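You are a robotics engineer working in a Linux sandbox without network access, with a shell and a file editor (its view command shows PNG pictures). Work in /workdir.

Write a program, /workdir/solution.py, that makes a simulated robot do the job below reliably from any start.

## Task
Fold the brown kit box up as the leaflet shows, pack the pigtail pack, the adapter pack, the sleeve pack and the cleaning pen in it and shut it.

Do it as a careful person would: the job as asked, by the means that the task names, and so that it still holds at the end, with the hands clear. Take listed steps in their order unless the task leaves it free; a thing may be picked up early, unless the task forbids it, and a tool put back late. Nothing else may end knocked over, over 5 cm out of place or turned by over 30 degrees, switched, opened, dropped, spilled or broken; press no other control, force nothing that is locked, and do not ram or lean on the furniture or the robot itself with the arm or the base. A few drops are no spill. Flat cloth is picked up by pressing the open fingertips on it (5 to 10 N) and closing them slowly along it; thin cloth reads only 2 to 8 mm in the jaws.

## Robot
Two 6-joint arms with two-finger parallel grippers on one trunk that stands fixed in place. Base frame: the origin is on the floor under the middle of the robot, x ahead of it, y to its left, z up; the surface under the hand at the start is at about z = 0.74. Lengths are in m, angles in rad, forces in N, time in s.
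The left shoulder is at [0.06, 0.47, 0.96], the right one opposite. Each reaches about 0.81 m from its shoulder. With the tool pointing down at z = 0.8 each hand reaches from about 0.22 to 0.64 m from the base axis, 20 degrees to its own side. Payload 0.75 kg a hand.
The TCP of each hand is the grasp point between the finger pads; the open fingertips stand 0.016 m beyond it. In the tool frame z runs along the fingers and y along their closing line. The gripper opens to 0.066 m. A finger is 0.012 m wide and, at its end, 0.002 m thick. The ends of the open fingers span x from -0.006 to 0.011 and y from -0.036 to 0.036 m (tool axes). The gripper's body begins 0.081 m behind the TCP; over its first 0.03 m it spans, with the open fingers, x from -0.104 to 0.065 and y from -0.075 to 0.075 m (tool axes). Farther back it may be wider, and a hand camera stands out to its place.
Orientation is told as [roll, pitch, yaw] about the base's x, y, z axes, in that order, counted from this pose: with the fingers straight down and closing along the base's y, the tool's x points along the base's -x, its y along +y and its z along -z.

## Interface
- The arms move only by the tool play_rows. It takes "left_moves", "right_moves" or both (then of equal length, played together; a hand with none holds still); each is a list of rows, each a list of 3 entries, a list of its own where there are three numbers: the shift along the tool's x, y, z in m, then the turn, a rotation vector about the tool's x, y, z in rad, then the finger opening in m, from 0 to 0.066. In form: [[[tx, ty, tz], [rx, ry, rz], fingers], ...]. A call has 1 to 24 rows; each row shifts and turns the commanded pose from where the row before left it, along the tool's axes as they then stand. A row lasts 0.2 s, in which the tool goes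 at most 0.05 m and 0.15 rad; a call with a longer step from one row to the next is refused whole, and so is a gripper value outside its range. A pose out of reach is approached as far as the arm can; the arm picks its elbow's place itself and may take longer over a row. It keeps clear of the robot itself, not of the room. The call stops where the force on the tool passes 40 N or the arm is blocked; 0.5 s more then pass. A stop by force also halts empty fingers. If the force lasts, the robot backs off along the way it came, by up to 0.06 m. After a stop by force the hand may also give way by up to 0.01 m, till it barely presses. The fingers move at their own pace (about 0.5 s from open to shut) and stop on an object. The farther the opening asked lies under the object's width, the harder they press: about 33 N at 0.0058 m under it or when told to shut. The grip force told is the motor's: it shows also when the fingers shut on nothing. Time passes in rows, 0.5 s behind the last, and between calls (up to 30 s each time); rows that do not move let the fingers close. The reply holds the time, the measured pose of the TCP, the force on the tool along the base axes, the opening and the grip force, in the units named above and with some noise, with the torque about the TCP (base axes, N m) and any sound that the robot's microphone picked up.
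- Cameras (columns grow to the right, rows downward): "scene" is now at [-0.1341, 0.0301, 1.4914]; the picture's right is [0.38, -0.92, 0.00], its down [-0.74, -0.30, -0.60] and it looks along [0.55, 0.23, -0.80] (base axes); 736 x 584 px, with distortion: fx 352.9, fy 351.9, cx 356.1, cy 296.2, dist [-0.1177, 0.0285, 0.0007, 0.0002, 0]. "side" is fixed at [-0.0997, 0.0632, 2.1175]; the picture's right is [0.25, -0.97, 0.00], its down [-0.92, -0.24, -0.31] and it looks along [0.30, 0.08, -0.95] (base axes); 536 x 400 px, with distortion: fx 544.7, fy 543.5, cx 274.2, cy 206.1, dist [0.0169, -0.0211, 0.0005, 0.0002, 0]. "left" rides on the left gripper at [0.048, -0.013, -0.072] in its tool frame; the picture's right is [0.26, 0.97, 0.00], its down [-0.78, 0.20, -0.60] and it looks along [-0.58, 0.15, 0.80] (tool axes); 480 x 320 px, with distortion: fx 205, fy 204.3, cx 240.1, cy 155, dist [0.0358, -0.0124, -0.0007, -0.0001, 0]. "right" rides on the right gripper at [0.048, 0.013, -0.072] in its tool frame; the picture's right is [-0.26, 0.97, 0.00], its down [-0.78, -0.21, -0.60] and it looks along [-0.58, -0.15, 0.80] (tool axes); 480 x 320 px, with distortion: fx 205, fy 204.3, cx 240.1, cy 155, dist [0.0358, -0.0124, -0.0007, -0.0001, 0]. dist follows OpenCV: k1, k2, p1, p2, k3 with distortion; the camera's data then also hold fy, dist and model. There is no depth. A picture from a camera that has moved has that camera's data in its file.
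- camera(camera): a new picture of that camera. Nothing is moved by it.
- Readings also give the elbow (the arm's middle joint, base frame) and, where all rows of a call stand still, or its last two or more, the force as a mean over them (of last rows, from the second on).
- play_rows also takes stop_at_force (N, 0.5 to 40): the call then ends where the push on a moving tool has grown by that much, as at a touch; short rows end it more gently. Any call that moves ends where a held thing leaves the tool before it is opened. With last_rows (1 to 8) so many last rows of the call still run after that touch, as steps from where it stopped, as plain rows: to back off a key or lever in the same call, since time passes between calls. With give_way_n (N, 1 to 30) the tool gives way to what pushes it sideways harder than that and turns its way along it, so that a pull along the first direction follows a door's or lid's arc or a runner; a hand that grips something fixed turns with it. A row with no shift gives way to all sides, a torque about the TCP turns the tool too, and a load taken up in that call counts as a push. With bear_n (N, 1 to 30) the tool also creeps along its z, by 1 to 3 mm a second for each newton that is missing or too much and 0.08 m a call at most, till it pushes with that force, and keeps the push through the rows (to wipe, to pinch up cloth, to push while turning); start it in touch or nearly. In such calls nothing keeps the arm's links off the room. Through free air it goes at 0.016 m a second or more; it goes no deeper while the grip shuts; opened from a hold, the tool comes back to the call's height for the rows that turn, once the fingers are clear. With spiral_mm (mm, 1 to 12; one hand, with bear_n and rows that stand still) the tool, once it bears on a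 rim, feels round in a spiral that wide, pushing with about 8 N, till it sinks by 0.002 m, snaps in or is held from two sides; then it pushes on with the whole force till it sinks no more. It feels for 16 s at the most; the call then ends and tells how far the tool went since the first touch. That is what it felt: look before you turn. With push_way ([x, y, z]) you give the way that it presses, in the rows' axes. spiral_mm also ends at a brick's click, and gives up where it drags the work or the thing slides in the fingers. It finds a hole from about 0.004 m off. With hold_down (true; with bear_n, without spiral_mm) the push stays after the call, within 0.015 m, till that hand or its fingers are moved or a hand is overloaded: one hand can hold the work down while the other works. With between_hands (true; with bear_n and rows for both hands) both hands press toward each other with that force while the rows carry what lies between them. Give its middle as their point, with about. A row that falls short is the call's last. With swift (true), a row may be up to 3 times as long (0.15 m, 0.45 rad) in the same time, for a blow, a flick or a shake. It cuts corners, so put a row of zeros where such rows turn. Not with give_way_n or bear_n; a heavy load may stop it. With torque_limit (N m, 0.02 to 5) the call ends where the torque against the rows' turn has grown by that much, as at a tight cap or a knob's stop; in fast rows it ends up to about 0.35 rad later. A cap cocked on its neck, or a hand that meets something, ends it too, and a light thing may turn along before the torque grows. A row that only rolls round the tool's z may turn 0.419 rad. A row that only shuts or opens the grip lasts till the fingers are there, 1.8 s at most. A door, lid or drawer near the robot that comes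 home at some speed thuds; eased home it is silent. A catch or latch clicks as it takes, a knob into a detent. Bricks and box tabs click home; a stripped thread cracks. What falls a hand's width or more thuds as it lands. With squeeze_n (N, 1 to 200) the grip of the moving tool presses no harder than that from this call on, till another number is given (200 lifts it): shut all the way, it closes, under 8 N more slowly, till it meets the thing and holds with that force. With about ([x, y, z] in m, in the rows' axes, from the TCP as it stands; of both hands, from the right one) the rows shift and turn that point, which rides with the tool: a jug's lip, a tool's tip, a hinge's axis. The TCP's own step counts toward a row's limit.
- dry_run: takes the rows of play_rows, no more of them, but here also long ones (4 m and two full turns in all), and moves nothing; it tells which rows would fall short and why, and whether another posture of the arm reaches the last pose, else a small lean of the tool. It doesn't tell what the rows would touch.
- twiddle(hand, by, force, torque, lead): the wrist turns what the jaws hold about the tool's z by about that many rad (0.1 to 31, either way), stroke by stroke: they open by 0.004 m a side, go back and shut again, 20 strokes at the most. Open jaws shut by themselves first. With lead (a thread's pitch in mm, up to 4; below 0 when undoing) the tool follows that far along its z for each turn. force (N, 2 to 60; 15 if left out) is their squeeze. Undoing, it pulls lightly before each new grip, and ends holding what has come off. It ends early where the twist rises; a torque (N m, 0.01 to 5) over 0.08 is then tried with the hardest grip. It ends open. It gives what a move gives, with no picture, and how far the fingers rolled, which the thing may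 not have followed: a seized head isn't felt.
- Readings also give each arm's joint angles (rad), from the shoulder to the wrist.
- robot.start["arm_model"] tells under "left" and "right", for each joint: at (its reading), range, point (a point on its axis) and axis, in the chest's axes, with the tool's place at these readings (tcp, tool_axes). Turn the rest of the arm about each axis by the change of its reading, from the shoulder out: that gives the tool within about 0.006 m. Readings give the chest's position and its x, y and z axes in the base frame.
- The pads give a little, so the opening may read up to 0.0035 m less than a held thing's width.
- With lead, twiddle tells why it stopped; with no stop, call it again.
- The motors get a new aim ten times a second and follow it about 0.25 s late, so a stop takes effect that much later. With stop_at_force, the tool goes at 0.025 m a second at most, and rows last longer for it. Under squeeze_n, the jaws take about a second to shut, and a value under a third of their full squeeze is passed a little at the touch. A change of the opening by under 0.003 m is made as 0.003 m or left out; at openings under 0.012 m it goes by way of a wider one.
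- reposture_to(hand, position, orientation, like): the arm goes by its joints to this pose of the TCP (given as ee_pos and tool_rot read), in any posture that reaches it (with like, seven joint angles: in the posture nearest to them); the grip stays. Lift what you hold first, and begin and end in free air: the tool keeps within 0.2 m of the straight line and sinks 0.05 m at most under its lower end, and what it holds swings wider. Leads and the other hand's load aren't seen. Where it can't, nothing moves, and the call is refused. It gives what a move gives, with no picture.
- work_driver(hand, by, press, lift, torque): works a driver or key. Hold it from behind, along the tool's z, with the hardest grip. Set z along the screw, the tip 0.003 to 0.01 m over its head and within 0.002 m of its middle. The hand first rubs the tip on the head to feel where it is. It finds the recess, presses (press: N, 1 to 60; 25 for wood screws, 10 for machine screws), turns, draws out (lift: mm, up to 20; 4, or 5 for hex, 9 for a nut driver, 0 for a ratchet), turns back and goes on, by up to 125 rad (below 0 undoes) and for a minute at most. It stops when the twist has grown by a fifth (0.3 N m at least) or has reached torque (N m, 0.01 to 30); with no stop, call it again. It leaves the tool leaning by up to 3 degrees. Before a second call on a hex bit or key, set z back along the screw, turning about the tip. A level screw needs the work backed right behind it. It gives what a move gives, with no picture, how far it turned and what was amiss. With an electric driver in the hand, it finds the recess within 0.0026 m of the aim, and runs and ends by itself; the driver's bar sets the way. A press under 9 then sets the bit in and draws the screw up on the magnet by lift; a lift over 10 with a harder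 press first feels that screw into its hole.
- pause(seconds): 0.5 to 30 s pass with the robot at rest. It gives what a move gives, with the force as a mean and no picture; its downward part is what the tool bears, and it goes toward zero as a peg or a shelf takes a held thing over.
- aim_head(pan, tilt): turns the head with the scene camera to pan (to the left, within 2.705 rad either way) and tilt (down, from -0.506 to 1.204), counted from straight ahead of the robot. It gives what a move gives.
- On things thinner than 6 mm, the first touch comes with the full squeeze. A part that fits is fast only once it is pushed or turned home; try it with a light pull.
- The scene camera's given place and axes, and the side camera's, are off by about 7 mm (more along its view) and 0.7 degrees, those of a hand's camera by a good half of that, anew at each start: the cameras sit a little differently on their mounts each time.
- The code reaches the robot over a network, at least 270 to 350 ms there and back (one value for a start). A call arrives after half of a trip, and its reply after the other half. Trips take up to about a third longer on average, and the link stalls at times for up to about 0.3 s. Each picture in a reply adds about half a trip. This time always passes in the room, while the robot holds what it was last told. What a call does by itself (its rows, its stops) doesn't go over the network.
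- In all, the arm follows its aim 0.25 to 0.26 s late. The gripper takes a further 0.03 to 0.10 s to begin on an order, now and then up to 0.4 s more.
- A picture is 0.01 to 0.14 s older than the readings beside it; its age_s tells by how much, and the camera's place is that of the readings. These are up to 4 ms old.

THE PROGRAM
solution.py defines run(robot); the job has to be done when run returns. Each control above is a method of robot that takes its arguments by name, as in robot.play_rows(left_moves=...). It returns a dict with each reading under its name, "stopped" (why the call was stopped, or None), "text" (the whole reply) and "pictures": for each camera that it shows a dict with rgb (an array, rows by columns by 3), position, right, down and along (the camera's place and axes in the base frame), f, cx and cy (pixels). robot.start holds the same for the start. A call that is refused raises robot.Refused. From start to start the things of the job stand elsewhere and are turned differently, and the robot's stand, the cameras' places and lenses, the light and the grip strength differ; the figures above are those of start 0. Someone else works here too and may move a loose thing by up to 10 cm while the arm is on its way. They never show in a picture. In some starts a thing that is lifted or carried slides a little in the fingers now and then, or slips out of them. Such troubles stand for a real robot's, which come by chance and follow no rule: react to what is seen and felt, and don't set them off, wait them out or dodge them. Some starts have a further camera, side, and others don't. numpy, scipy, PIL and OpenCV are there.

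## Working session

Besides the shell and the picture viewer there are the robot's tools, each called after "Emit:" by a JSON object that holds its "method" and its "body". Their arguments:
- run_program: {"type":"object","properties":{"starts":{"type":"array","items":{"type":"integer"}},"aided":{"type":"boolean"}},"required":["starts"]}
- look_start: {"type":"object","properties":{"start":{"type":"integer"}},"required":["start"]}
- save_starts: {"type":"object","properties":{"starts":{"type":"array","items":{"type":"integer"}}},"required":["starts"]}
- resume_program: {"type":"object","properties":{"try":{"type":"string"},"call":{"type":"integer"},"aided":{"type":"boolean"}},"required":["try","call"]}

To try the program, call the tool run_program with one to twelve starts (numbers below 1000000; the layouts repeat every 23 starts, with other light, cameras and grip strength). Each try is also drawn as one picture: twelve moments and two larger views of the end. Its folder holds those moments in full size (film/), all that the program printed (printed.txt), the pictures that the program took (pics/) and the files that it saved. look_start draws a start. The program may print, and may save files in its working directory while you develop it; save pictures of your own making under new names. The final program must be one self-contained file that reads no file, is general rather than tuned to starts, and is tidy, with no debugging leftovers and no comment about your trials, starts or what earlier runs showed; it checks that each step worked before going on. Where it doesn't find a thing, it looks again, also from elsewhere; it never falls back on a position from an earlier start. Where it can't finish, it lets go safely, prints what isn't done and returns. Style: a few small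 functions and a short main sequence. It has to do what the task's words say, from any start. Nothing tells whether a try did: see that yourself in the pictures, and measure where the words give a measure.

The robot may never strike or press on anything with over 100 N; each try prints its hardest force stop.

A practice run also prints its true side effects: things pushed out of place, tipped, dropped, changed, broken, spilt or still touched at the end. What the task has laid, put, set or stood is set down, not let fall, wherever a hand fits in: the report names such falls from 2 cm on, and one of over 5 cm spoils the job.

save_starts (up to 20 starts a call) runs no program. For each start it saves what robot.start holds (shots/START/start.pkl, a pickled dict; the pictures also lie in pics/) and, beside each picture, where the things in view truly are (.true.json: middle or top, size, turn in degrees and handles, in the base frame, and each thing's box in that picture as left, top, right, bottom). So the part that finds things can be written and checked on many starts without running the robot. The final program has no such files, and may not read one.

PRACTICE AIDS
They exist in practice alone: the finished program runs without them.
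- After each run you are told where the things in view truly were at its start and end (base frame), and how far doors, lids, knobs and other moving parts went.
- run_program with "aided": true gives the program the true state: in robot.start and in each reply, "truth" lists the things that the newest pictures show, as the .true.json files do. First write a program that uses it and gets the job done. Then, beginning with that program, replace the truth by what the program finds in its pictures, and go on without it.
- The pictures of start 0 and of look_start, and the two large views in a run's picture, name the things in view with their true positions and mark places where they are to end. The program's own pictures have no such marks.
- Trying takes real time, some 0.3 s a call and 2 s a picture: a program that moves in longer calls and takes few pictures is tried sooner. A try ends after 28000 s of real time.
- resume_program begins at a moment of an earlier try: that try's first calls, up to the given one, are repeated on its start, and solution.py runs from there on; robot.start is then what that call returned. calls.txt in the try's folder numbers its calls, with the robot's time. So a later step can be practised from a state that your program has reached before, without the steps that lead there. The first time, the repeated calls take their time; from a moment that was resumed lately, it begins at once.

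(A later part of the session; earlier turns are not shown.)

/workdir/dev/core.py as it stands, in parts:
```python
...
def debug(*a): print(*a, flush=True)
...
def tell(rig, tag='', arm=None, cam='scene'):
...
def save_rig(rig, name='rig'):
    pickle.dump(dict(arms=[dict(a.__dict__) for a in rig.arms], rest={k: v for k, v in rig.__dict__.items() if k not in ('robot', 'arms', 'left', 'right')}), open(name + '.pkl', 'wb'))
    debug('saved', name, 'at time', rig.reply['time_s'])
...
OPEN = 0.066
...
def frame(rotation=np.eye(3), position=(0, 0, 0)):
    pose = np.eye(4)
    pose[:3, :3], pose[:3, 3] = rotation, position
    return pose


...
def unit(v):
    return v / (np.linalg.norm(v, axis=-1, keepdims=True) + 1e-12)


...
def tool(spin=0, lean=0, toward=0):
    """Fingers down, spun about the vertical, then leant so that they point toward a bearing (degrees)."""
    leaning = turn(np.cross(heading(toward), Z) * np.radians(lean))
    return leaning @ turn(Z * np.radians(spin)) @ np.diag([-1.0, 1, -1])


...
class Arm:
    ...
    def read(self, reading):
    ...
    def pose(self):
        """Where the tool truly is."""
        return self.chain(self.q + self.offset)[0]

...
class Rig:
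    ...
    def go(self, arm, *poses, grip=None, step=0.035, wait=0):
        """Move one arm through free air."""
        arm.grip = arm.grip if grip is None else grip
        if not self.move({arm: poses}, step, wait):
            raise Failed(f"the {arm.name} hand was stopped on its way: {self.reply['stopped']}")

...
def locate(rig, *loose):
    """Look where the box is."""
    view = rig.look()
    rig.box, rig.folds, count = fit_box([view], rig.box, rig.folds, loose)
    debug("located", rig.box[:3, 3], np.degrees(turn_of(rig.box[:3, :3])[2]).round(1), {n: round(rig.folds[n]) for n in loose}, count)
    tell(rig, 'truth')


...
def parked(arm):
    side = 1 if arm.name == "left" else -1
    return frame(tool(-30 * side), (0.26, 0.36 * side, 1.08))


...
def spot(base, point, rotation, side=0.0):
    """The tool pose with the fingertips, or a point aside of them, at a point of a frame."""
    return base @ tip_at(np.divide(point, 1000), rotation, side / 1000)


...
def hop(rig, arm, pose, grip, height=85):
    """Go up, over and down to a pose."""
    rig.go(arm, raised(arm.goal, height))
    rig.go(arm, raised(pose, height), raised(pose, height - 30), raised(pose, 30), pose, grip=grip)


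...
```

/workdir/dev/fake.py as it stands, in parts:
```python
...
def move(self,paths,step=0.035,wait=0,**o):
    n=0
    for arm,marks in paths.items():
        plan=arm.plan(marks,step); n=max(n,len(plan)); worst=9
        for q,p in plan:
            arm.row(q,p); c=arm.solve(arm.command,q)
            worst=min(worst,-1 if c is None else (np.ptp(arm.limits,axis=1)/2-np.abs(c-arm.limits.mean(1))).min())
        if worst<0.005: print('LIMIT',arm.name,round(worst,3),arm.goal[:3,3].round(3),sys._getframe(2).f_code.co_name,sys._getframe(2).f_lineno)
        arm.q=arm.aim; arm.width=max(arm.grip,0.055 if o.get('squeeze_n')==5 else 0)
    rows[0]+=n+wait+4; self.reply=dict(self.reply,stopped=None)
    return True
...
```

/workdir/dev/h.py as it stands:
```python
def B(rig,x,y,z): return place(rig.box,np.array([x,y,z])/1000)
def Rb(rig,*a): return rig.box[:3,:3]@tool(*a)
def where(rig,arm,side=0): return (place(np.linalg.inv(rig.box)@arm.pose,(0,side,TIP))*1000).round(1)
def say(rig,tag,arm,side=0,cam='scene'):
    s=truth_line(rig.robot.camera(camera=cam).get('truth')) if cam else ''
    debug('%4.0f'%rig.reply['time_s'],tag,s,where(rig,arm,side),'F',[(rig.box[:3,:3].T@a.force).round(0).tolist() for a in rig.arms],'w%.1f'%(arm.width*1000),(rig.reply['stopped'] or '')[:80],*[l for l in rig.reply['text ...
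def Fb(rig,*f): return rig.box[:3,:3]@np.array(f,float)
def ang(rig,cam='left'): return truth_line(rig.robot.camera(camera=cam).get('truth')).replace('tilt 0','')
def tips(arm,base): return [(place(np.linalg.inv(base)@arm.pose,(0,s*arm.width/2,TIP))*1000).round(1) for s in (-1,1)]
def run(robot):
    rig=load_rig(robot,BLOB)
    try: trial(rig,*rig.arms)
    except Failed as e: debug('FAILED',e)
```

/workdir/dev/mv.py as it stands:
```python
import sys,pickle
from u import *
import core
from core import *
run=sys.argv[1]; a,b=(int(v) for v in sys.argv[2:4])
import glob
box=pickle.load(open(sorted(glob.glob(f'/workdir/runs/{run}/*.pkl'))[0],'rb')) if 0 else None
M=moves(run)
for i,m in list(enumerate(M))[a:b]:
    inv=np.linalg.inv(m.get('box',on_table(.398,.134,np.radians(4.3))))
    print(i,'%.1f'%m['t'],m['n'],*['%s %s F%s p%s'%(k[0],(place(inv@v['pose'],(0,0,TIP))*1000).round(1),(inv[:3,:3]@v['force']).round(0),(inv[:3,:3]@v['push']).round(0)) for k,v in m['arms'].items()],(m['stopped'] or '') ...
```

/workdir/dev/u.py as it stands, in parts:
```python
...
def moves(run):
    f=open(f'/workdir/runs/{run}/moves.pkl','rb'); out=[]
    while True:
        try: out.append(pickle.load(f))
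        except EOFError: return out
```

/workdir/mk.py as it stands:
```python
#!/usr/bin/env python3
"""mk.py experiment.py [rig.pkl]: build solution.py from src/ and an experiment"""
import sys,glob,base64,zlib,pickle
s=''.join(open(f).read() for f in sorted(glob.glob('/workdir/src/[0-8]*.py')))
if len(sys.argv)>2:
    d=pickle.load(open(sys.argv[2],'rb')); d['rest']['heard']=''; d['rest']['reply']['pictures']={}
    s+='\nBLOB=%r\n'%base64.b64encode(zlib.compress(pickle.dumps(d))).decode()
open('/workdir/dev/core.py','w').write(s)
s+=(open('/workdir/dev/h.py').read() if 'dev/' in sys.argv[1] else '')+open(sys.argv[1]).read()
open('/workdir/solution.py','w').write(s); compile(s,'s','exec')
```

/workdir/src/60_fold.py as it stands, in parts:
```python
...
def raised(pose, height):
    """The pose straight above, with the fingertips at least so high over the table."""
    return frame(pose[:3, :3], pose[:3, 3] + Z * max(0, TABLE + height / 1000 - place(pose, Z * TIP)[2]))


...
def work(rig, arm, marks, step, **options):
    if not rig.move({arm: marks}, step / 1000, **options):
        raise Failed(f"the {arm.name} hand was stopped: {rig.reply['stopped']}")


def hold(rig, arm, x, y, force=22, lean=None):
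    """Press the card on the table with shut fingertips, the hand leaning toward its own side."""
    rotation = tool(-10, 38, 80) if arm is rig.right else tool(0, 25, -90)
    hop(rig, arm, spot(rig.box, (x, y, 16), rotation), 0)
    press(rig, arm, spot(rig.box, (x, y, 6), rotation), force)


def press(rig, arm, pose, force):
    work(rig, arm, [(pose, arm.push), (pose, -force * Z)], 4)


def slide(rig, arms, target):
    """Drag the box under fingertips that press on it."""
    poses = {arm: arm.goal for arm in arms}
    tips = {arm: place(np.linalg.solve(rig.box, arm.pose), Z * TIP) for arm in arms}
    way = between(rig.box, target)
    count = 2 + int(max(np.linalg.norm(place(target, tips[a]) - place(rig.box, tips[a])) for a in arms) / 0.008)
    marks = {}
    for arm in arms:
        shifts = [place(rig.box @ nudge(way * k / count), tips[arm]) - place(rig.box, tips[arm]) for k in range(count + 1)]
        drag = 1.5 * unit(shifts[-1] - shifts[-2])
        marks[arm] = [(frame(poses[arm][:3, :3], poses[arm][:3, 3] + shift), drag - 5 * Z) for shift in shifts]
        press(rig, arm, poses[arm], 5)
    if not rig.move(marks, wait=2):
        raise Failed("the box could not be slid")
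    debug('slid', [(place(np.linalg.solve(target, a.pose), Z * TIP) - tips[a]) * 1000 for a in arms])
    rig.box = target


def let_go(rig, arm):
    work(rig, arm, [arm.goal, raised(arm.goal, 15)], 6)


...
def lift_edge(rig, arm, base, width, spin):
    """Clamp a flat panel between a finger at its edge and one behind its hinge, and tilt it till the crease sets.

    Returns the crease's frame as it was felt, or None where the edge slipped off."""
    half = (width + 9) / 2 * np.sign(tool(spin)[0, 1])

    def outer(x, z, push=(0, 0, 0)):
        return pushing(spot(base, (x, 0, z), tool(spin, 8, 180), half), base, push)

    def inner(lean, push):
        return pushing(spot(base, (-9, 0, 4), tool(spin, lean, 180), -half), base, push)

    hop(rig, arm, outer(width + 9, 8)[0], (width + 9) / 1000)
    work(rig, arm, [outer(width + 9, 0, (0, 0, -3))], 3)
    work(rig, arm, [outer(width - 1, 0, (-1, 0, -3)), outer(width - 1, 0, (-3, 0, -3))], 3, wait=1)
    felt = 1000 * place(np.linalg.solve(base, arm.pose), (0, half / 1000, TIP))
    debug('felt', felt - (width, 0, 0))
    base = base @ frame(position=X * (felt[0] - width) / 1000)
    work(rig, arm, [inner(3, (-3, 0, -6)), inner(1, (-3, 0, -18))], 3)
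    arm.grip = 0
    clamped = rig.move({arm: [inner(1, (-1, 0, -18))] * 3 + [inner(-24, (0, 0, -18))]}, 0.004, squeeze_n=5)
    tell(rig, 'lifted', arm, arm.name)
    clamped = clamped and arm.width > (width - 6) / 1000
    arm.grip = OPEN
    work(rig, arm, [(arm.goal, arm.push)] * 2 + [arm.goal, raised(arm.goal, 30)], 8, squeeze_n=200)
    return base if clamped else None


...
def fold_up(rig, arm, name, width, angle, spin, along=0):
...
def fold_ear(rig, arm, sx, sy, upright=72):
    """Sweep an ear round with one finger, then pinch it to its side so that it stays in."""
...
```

```bash
cd /workdir && python3 - <<'E'
s=open('/workdir/src/60_fold.py').read()
old=s[s.index("    work(rig, arm, [inner(3, (-3, 0, -6))"):s.index("    return base if clamped")]
new='''    work(rig, arm, [inner(3, (-3, 0, -6)), inner(1.5, (-3, 0, -16))], 3)
    arm.grip = arm.width - 0.008
    clamped = rig.move({arm: [inner(1.5, (-1, 0, -16))] * 3 + [inner(-14, (0, 0, -16))]}, 0.004, wait=1, squeeze_n=11)
    tell(rig, 'lifted', arm, arm.name)
    clamped = clamped and arm.width > arm.grip + 0.002
    arm.grip = OPEN
    work(rig, arm, [(arm.goal, arm.push), arm.goal, raised(arm.goal, 25)], 8, squeeze_n=200)
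'''
s=s.replace(old,new)
s=s.replace("drag = 1.5 * unit","drag = 3.5 * unit").replace("drag - 5 * Z","drag - 10 * Z").replace("press(rig, arm, poses[arm], 5)","press(rig, arm, poses[arm], 10)")
s=s.replace("force=22, lean=None","force=20")
open('/workdir/src/60_fold.py','w').write(s)
E
cat > dev/e12.py <<'E'
def aside(rig,arm): rig.go(arm,raised(arm.goal,85),parked(arm))
def trial(rig,L,R):
    locate(rig)
    fold_up(rig,L,'far side',53.2,132,90,20)
    aside(rig,L)
    slide(rig,[R],rig.box@frame(position=(.04,0,0))); press(rig,R,R.goal,20); locate(rig,'far side')
    fold_up(rig,L,'near side',53.2,132,90,-20)
    aside(rig,L)
    slide(rig,[R],rig.box@frame(position=(-.035,0,0)))
    let_go(rig,R)
    hold(rig,R,0,-178,14)
    locate(rig,'near side','far side')
    save_rig(rig,'sides')
    for sy in (-1,1):
        for sx in (-1,1):
            fold_ear(rig,L,sx,sy)
    aside(rig,L); let_go(rig,R); aside(rig,R); locate(rig,'near side','far side')
    save_rig(rig,'ears')
E
./mk.py dev/e12.py dev/held7.pkl; sed -i "s/arm.width=max(arm.grip,0.055 if o.get('squeeze_n')==5 else 0)/arm.width=arm.width if o.get('squeeze_n',200)<100 else arm.grip/" dev/fake.py; dev/fake.py
```

```text
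ok, about 149 s
```

Emit:
{"method": "resume_program", "body": {"try": "028_start7", "call": 48, "aided": true}}

```text
start 7: the program ran to its end; ended at 141 s after 22 calls; force stops 0; side effects: kit box is still touched; kit box front is still touched; picture: runs/030_start7/film.png
truly, at the start (base frame, m): brown kit box middle [0.398, 0.134, 0.741], turned 4.0 degrees; pigtail pack middle [0.546, -0.128, 0.75], turned 83.0 degrees; brown kit box inside top [0.398, 0.136, 0.743], turned 4.0 degrees; adapter pack middle [0.391, -0.226, 0.751], turned 18.0 degrees; sleeve pack middle [0.463, -0.126, 0.749], turned 102.0 degrees; cleaning pen middle [0.318, -0.105, 0.749], turned -67.0 degrees; brown kit box left side middle [0.28, 0.125, 0.741], turned to 0.0 degrees (shut 90.0, open 0.0); brown kit box inner wall middle [0.411, -0.043, 0.741], turned to -0.0 degrees (shut 90.0, open 0.0); brown kit box left back ear middle [0.271, 0.242, 0.741], turned to 0.0 degrees (shut 90.0, open 0.0); brown kit box back wall middle [0.389, 0.252, 0.741], turned to -0.0 degrees (shut 90.0, open 0.0); brown kit box left front ear middle [0.289, 0.008, 0.741], turned to -0.0 degrees (shut 90.0, open 0.0); brown kit box wall top middle [0.409, -0.013, 0.741], turned to -0.0 degrees (shut 90.0, open 0.0); brown kit box front wall middle [0.407, 0.016, 0.741], turned to -0.0 degrees (shut 90.0, open 0.0); brown kit box right side middle [0.515, 0.143, 0.741], turned to 0.0 degrees (shut 90.0, open 0.0); brown kit box right back ear middle [0.506, 0.261, 0.741], turned to 0.0 degrees (shut 90.0, open 0.0); brown kit box left lid wing middle [0.272, 0.36, 0.741], turned to 0.0 degrees (shut 90.0, open 0.0)
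truly, at the end (base frame, m): brown kit box middle [0.366, 0.197, 0.742], turned 6.0 degrees; pigtail pack middle [0.546, -0.128, 0.75], turned 83.0 degrees; brown kit box inside top [0.366, 0.199, 0.743], turned 6.0 degrees; adapter pack middle [0.391, -0.226, 0.751], turned 18.0 degrees; sleeve pack middle [0.463, -0.126, 0.749], turned 102.0 degrees; cleaning pen middle [0.318, -0.105, 0.749], turned -67.0 degrees; brown kit box front wall middle [0.378, 0.079, 0.741], turned to 0.0 degrees (shut 90.0, open 0.0); brown kit box left side middle [0.249, 0.185, 0.742], turned to 0.0 degrees (shut 90.0, open 0.0); brown kit box wall top middle [0.381, 0.05, 0.741], turned to 0.0 degrees (shut 90.0, open 0.0); brown kit box right front ear middle [0.478, 0.091, 0.766], turned to 0.0 degrees (shut 90.0, open 0.0); brown kit box inner wall middle [0.384, 0.02, 0.742], turned to -0.0 degrees (shut 90.0, open 0.0); brown kit box left back ear middle [0.237, 0.302, 0.742], turned to 0.0 degrees (shut 90.0, open 0.0); brown kit box right side middle [0.466, 0.207, 0.767], turned to 69.6 degrees (shut 90.0, open 0.0); brown kit box left front ear middle [0.261, 0.068, 0.742], turned to 0.0 degrees (shut 90.0, open 0.0); brown kit box back wall middle [0.354, 0.315, 0.742], turned to -0.1 degrees (shut 90.0, open 0.0); brown kit box left lid wing middle [0.235, 0.419, 0.742], turned to 0.0 degrees (shut 90.0, open 0.0)
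truly, parts that move: brown kit box left side turns from 90 (shut) to 0 (open) degrees: 0 at the start, 0 to 0 on the way, 0 at the end; brown kit box inner wall turns from 90 (shut) to 0 (open) degrees: -0 at the start, -0 to -0 on the way, -0 at the end; brown kit box left back ear turns from 90 (shut) to 0 (open) degrees: 0 at the start, 0 to 0 on the way, 0 at the end; brown kit box back wall turns from 90 (shut) to 0 (open) degrees: -0 at the start, -0.1 to -0 on the way, -0.1 at the end; brown kit box left front ear turns from 90 (shut) to 0 (open) degrees: -0 at the start, -0 to 0.1 on the way, 0 at the end; brown kit box wall top turns from 90 (shut) to 0 (open) degrees: -0 at the start, -0 to -0 on the way, 0 at the end; brown kit box front wall turns from 90 (shut) to 0 (open) degrees: -0 at the start, -0 to -0 on the way, 0 at the end; brown kit box right side turns from 90 (shut) to 0 (open) degrees: 0 at the start, 0 to 132.2 on the way, 69.6 at the end
located [0.3628 0.1856 0.74  ] 2.0 {} 262
   93 truth box [0.357, 0.187, 0.741] yaw 2.0 tilt 0 | 
felt [-1.6348  0.6031  1.9707]
  108 lifted box [0.357, 0.187, 0.741] yaw 2.0 tilt 0 | Rs=19  tip [110.5  21.5  11.6] goal [111.   20.   11.5] F [10. -6.  8.] w 61.6 
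  119 folded box [0.352, 0.187, 0.741] yaw 4.0 tilt 0 | Rs=132  tip [24.8 19.8 39.2] goal [29.4 20.  39.2] F [ 7. -2. -2.] w 66.0 
slid [array([11.2938, -2.7935,  0.4482])]
located [0.3736 0.1966 0.74  ] 6.3 {'far side': 76} 264
  134 truth box [0.366, 0.197, 0.742] yaw 6.0 tilt 0 | Rs=70 
FAILED the left hand was stopped on its way: None
```

```bash
cd /workdir/dev && python3 mv.py 030_start7 8 20 | cut -c1-200; python3 -c "
from u import *
M=moves('030_start7'); print([l for l in M[-1]['text'].split('\n') if not l.startswith(('left','right','chest','head'))])
for m in M[11:16]: print(m['arms']['right']['q'],m['arms']['right']['aim'],m['arms']['right']['slack'],m['n'])"
```

```text
8 118.7 {'left_moves': 18} l [24.8 19.8 39.2] F[ 7. -2. -2.] p[-3. -0. -3.] r [ -2.5 -73.5   2.4] F[ 2.  3. 27.] p[  0.   0. -22.] 
9 121.9 {'left_moves': 10} l [89.8 18.  45.3] F[-7.  5.  2.] p[0. 0. 0.] r [ -2.4 -73.5   2.5] F[ 1.  3. 27.] p[  0.   0. -22.] 
10 126.7 {'left_moves': 20} l [-96.6 176.9 320.5] F[ 4. -3.  2.] p[0. 0. 0.] r [ -2.4 -73.6   2.5] F[ 1.  2. 27.] p[  0.   0. -22.] 
11 128.7 {'right_moves': 5} l [-97.  177.7 320.4] F[ 3. -4.  2.] p[0. 0. 0.] r [ -1.7 -71.9   3.4] F[2. 3. 0.] p[  0.   0. -10.] 
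12 131.7 {'right_moves': 11} l [-97.3 178.1 320.2] F[ 4. -2.  1.] p[0. 0. 0.] r [ 48.9 -76.3   2.9] F[-11.  -6.  14.] p[  3.   0. -10.] 
13 133.6 {'right_moves': 5} l [-137.4  178.2  320.2] F[ 3. -2.  1.] p[0. 0. 0.] r [  8.5 -78.2   2.8] F[ 8.  7. 22.] p[  0.   0. -20.] 
14 135.7 {'left_moves': 1} l [-96.1 175.3 320. ] F[ 3. -2.  1.] p[0. 0. 0.] r [ 30.  -91.7   2.8] F[ 4.  2. 21.] p[  0.   0. -20.] 
15 140.6 {'left_moves': 21} l [-123.    19.9   35. ] F[ 1. -1.  4.] p[0. 0. 0.] r [ 30.  -91.8   2.7] F[ 6.  4. 24.] p[  0.   0. -20.] 
['time_s: 140.6']
[0.9788 0.9928 1.1274 0.6367 0.5477 0.6062] [0.9771 0.9909 1.1319 0.6598 0.5258 0.5957] [ 1.     -1.     -1.      1.     -1.     -0.9797] {'right_moves': 5}
[0.9054 1.0838 0.944  0.6011 0.6375 0.631 ] [0.9183 1.0805 0.9437 0.6122 0.6364 0.6176] [-1.  1. -1. -1.  1.  1.] {'right_moves': 11}
[0.9023 1.0835 0.9414 0.5998 0.6528 0.6371] [0.9183 1.0805 0.9437 0.6122 0.6364 0.6176] [ 1.  1.  1. -1.  1.  1.] {'right_moves': 5}
[0.9023 1.0828 0.9406 0.5956 0.6583 0.6377] [0.9183 1.0805 0.9437 0.6122 0.6364 0.6176] [ 1.  1.  1. -1.  1.  1.] {'left_moves': 1}
[0.9013 1.0833 0.9407 0.6015 0.6592 0.6339] [0.9183 1.0805 0.9437 0.6122 0.6364 0.6176] [ 1.  1.  1. -1.  1.  1.] {'left_moves': 21}
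```

View /workdir/runs/030_start7/film/11_141s.png

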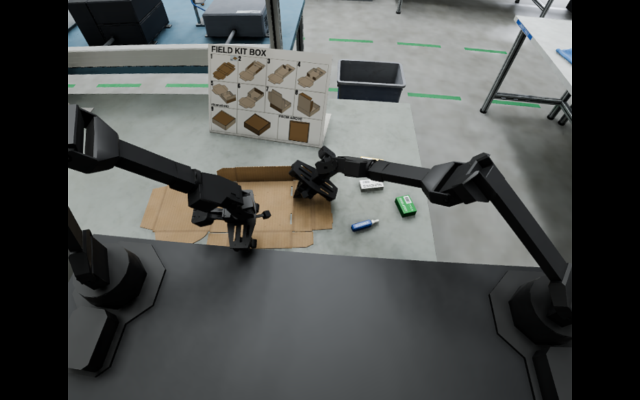

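```bash
cd /workdir && cat > dev/e13.py <<'E'
def centre(rig): 
    t=[t for t in rig.robot.camera(camera='scene')['truth'] if t['name']=='brown kit box'][0]; return np.r_[np.array(t['centre'][:2])*1000,t['yaw']]
def trial(rig,L,R):
    let_go(rig,R); rig.go(R,raised(R.goal,100),parked(R))
    k=1
    for arm,rot,grip,xy in ((L,(0,0,0),0,(0,60)),(L,(90,0,0),.066,(0,60)),(L,(0,25,-90),0,(0,60)),(L,(-90,25,-90),0,(0,60)),(R,(60,38,60),0,(-20,-75)),(R,(-10,38,80),0,(-20,-75)),(R,(-10,38,80),.02,(-20,-75))):
        if arm is R: rig.go(L,raised(L.goal,100),parked(L))
        hop(rig,arm,spot(rig.box,(*xy,16+grip*200*(rot[1]>0)),tool(*rot)),grip,40)
        p=spot(rig.box,(*xy,4+grip*300*(rot[1]>0)),tool(*rot)); press(rig,arm,p,10)
        c0=centre(rig); t0=arm.pose[:3,3]*1000; F=arm.force
        d=np.array([.03*k,0,0]); k=-k
        work(rig,arm,[(p,3*unit(d)-10*Z),(frame(p[:3,:3],p[:3,3]+d),3*unit(d)-10*Z)],6,wait=2)
        debug(arm.name,rot,grip,'finger',(arm.pose[:3,3]*1000-t0).round(1),'box',centre(rig)-c0,F,arm.force)
        let_go(rig,arm); rig.box=frame(position=d*.7)@rig.box
E
./mk.py dev/e13.py dev/held7.pkl; dev/fake.py centre 2>&1 | tail -1
```

```text
TypeError: unsupported operand type(s) for -: 'NoneType' and 'NoneType'
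```

Emit:
{"method": "resume_program", "body": {"try": "028_start7", "call": 48, "aided": true}}

```text
start 7: the program ran to its end; ended at 194 s after 54 calls; force stops 0; side effects: none; picture: runs/031_start7/film.png
truly, at the start (base frame, m): brown kit box middle [0.398, 0.134, 0.741], turned 4.0 degrees; pigtail pack middle [0.546, -0.128, 0.75], turned 83.0 degrees; brown kit box inside top [0.398, 0.136, 0.743], turned 4.0 degrees; adapter pack middle [0.391, -0.226, 0.751], turned 18.0 degrees; sleeve pack middle [0.463, -0.126, 0.749], turned 102.0 degrees; cleaning pen middle [0.318, -0.105, 0.749], turned -67.0 degrees; brown kit box left side middle [0.28, 0.125, 0.741], turned to 0.0 degrees (shut 90.0, open 0.0); brown kit box inner wall middle [0.411, -0.043, 0.741], turned to -0.0 degrees (shut 90.0, open 0.0); brown kit box left back ear middle [0.271, 0.242, 0.741], turned to 0.0 degrees (shut 90.0, open 0.0); brown kit box back wall middle [0.389, 0.252, 0.741], turned to -0.0 degrees (shut 90.0, open 0.0); brown kit box left front ear middle [0.289, 0.008, 0.741], turned to -0.0 degrees (shut 90.0, open 0.0); brown kit box wall top middle [0.409, -0.013, 0.741], turned to -0.0 degrees (shut 90.0, open 0.0); brown kit box front wall middle [0.407, 0.016, 0.741], turned to -0.0 degrees (shut 90.0, open 0.0); brown kit box right side middle [0.515, 0.143, 0.741], turned to 0.0 degrees (shut 90.0, open 0.0); brown kit box right back ear middle [0.506, 0.261, 0.741], turned to 0.0 degrees (shut 90.0, open 0.0); brown kit box left lid wing middle [0.272, 0.36, 0.741], turned to 0.0 degrees (shut 90.0, open 0.0)
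truly, at the end (base frame, m): brown kit box middle [0.389, 0.182, 0.742], turned 2.0 degrees; pigtail pack middle [0.546, -0.128, 0.75], turned 83.0 degrees; brown kit box inside top [0.389, 0.184, 0.743], turned 2.0 degrees; adapter pack middle [0.391, -0.226, 0.751], turned 18.0 degrees; sleeve pack middle [0.463, -0.126, 0.749], turned 102.0 degrees; cleaning pen middle [0.318, -0.105, 0.749], turned -67.0 degrees; brown kit box front wall middle [0.393, 0.064, 0.742], turned to 0.0 degrees (shut 90.0, open 0.0); brown kit box wall top middle [0.394, 0.034, 0.742], turned to 0.0 degrees (shut 90.0, open 0.0); brown kit box inner wall middle [0.395, 0.005, 0.742], turned to 0.0 degrees (shut 90.0, open 0.0); brown kit box left front ear middle [0.275, 0.061, 0.742], turned to 0.0 degrees (shut 90.0, open 0.0); brown kit box left side middle [0.271, 0.178, 0.742], turned to 0.0 degrees (shut 90.0, open 0.0); brown kit box right front ear middle [0.511, 0.069, 0.742], turned to 0.0 degrees (shut 90.0, open 0.0); brown kit box right side middle [0.507, 0.187, 0.742], turned to 0.0 degrees (shut 90.0, open 0.0); brown kit box back wall middle [0.385, 0.301, 0.742], turned to -0.0 degrees (shut 90.0, open 0.0); brown kit box left back ear middle [0.267, 0.296, 0.742], turned to 0.0 degrees (shut 90.0, open 0.0); brown kit box right back ear middle [0.503, 0.304, 0.742], turned to 0.0 degrees (shut 90.0, open 0.0)
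truly, parts that move: brown kit box left side turns from 90 (shut) to 0 (open) degrees: 0 at the start, 0 to 0 on the way, 0 at the end; brown kit box inner wall turns from 90 (shut) to 0 (open) degrees: -0 at the start, -0 to -0 on the way, 0 at the end; brown kit box left back ear turns from 90 (shut) to 0 (open) degrees: 0 at the start, 0 to 0 on the way, 0 at the end; brown kit box back wall turns from 90 (shut) to 0 (open) degrees: -0 at the start, -0 to -0 on the way, -0 at the end; brown kit box left front ear turns from 90 (shut) to 0 (open) degrees: -0 at the start, -0 to -0 on the way, 0 at the end; brown kit box wall top turns from 90 (shut) to 0 (open) degrees: -0 at the start, -0 to -0 on the way, 0 at the end; brown kit box front wall turns from 90 (shut) to 0 (open) degrees: -0 at the start, -0 to 0.1 on the way, 0 at the end; brown kit box right side turns from 90 (shut) to 0 (open) degrees: 0 at the start, 0 to 0 on the way, 0 at the end
left (0, 0, 0) 0 finger [30.9 -4.7  0.3] box [30. -5.  0.] [-1.4  2.8 20.4] [-11.    3.6  16.3]
left (90, 0, 0) 0.066 finger [-33.1   0.6   0. ] box [-29.   0.   0.] [-0.2 -0.4 17.2] [ 7.9 -3.1  5.4]
left (0, 25, -90) 0 finger [33.8 -2.3  0.4] box [32. -3.  0.] [-3.1  2.  18.7] [-9.9  0.9 15.5]
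left (-90, 25, -90) 0 finger [-29.1   0.6  -0.2] box [-24.  -1.   0.] [-5.9  5.  29.6] [7.7 0.1 7.1]
right (60, 38, 60) 0 finger [21.2  4.8 -0. ] box [19.  5.  2.] [ 3.9  8.4 15.1] [-10.1  -7.1  17.1]
right (-10, 38, 80) 0 finger [-40.5   0.9  -0. ] box [-31.   0.  -4.] [-0.3 -0.1 14.7] [7.1 5.8 3.8]
right (-10, 38, 80) 0.02 finger [24.6  3.4  0.4] box [23.  3.  1.] [ 4.4  8.1 11. ] [-10.2  -5.4  13.7]
```

```bash
cd /workdir && ls -la . src dev | head -100 && wc -l src/*.py
```

```text
.:
total 84
drwxr-xr-x  8 agent agent  4096 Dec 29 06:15 .
drwxr-xr-x 22 root  root   4096 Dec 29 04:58 ..
drwxr-xr-x  2 agent agent  4096 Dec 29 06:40 dev
-rwxr-xr-x  1 agent agent   622 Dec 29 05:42 mk.py
drwxr-xr-x  2 agent agent  4096 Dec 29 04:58 pics
drwxr-xr-x 33 agent agent  4096 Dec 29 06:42 runs
drwxr-xr-x 25 agent agent  4096 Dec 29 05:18 shots
-rw-r--r--  1 agent agent 46966 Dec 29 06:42 solution.py
drwxr-xr-x  2 agent agent  4096 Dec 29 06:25 src
drwxr-xr-x  3 agent agent  4096 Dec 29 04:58 start0

dev:
total 32956
drwxr-xr-x 2 agent agent     4096 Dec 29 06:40 .
drwxr-xr-x 8 agent agent     4096 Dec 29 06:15 ..
-rw-r--r-- 1 agent agent  3461631 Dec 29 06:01 a.png
-rw-r--r-- 1 agent agent  3290317 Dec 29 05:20 b.png
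-rw-r--r-- 1 agent agent    44899 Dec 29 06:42 core.py
-rw-r--r-- 1 agent agent      762 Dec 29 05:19 e1.py
-rw-r--r-- 1 agent agent     1236 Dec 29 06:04 e10.py
-rw-r--r-- 1 agent agent      917 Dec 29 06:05 e11.py
-rw-r--r-- 1 agent agent      680 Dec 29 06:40 e12.py
-rw-r--r-- 1 agent agent     1055 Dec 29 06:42 e13.py
-rw-r--r-- 1 agent agent     1698 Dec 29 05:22 e2.py
-rw-r--r-- 1 agent agent     1179 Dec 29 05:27 e3.py
-rw-r--r-- 1 agent agent      768 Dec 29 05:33 e4.py
-rw-r--r-- 1 agent agent     1427 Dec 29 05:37 e5.py
-rw-r--r-- 1 agent agent      839 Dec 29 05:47 e6.py
-rw-r--r-- 1 agent agent      768 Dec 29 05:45 e7.py
-rw-r--r-- 1 agent agent     1266 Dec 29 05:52 e8.py
-rw-r--r-- 1 agent agent      880 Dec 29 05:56 e9.py
-rwxr-xr-x 1 agent agent     1233 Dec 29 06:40 fake.py
-rw-r--r-- 1 agent agent 16419382 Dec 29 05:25 fits7.pkl
-rw-r--r-- 1 agent agent     2122 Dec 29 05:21 geo.py
-rw-r--r-- 1 agent agent     1012 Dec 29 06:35 h.py
-rw-r--r-- 1 agent agent    23323 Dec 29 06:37 held7.pkl
-rw-r--r-- 1 agent agent     1214 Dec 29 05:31 k.py
-rw-r--r-- 1 agent agent     1282 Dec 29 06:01 lay.py
-rw-r--r-- 1 agent agent  3461631 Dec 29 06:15 layouts.png
-rw-r--r-- 1 agent agent      244 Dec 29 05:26 left7.pkl
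-rw-r--r-- 1 agent agent     1645 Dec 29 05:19 lib0.py
-rw-r--r-- 1 agent agent     1358 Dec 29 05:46 m.py
-rw-r--r-- 1 agent agent      572 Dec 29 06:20 mv.py
-rw-r--r-- 1 agent agent     1022 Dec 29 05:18 ov.py
-rw-r--r-- 1 agent agent  3587900 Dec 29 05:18 ov0.png
-rw-r--r-- 1 agent agent  3279195 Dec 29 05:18 ov1.png
-rw-r--r-- 1 agent agent      662 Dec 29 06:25 reach.py
-rw-r--r-- 1 agent agent    21346 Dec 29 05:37 rig7.pkl
-rw-r--r-- 1 agent agent      244 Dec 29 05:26 right7.pkl
-rw-r--r-- 1 agent agent      264 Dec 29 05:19 t.py
-rwxr-xr-x 1 agent agent       83 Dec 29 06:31 tail.sh
-rw-r--r-- 1 agent agent     2361 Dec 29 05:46 u.py
-rw-r--r-- 1 agent agent     5671 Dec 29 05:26 v.py
-rw-r--r-- 1 agent agent      205 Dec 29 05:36 x.py
-rw-r--r-- 1 agent agent     1617 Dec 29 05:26 y.py

src:
total 64
drwxr-xr-x 2 agent agent 4096 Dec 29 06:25 .
drwxr-xr-x 8 agent agent 4096 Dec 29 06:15 ..
-rw-r--r-- 1 agent agent 3165 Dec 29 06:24 05_debug.py
-rw-r--r-- 1 agent agent 1980 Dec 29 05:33 10_geom.py
-rw-r--r-- 1 agent agent 8428 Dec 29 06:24 20_arm.py
-rw-r--r-- 1 agent agent 2382 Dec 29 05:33 30_view.py
-rw-r--r-- 1 agent agent 9108 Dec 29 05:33 40_blank.py
-rw-r--r-- 1 agent agent 5404 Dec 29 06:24 45_box.py
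-rw-r--r-- 1 agent agent 1938 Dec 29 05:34 50_survey.py
-rw-r--r-- 1 agent agent 6709 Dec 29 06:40 60_fold.py
   46 src/05_debug.py
   74 src/10_geom.py
  178 src/20_arm.py
   47 src/30_view.py
  165 src/40_blank.py
   99 src/45_box.py
   48 src/50_survey.py
  150 src/60_fold.py
  807 total
```

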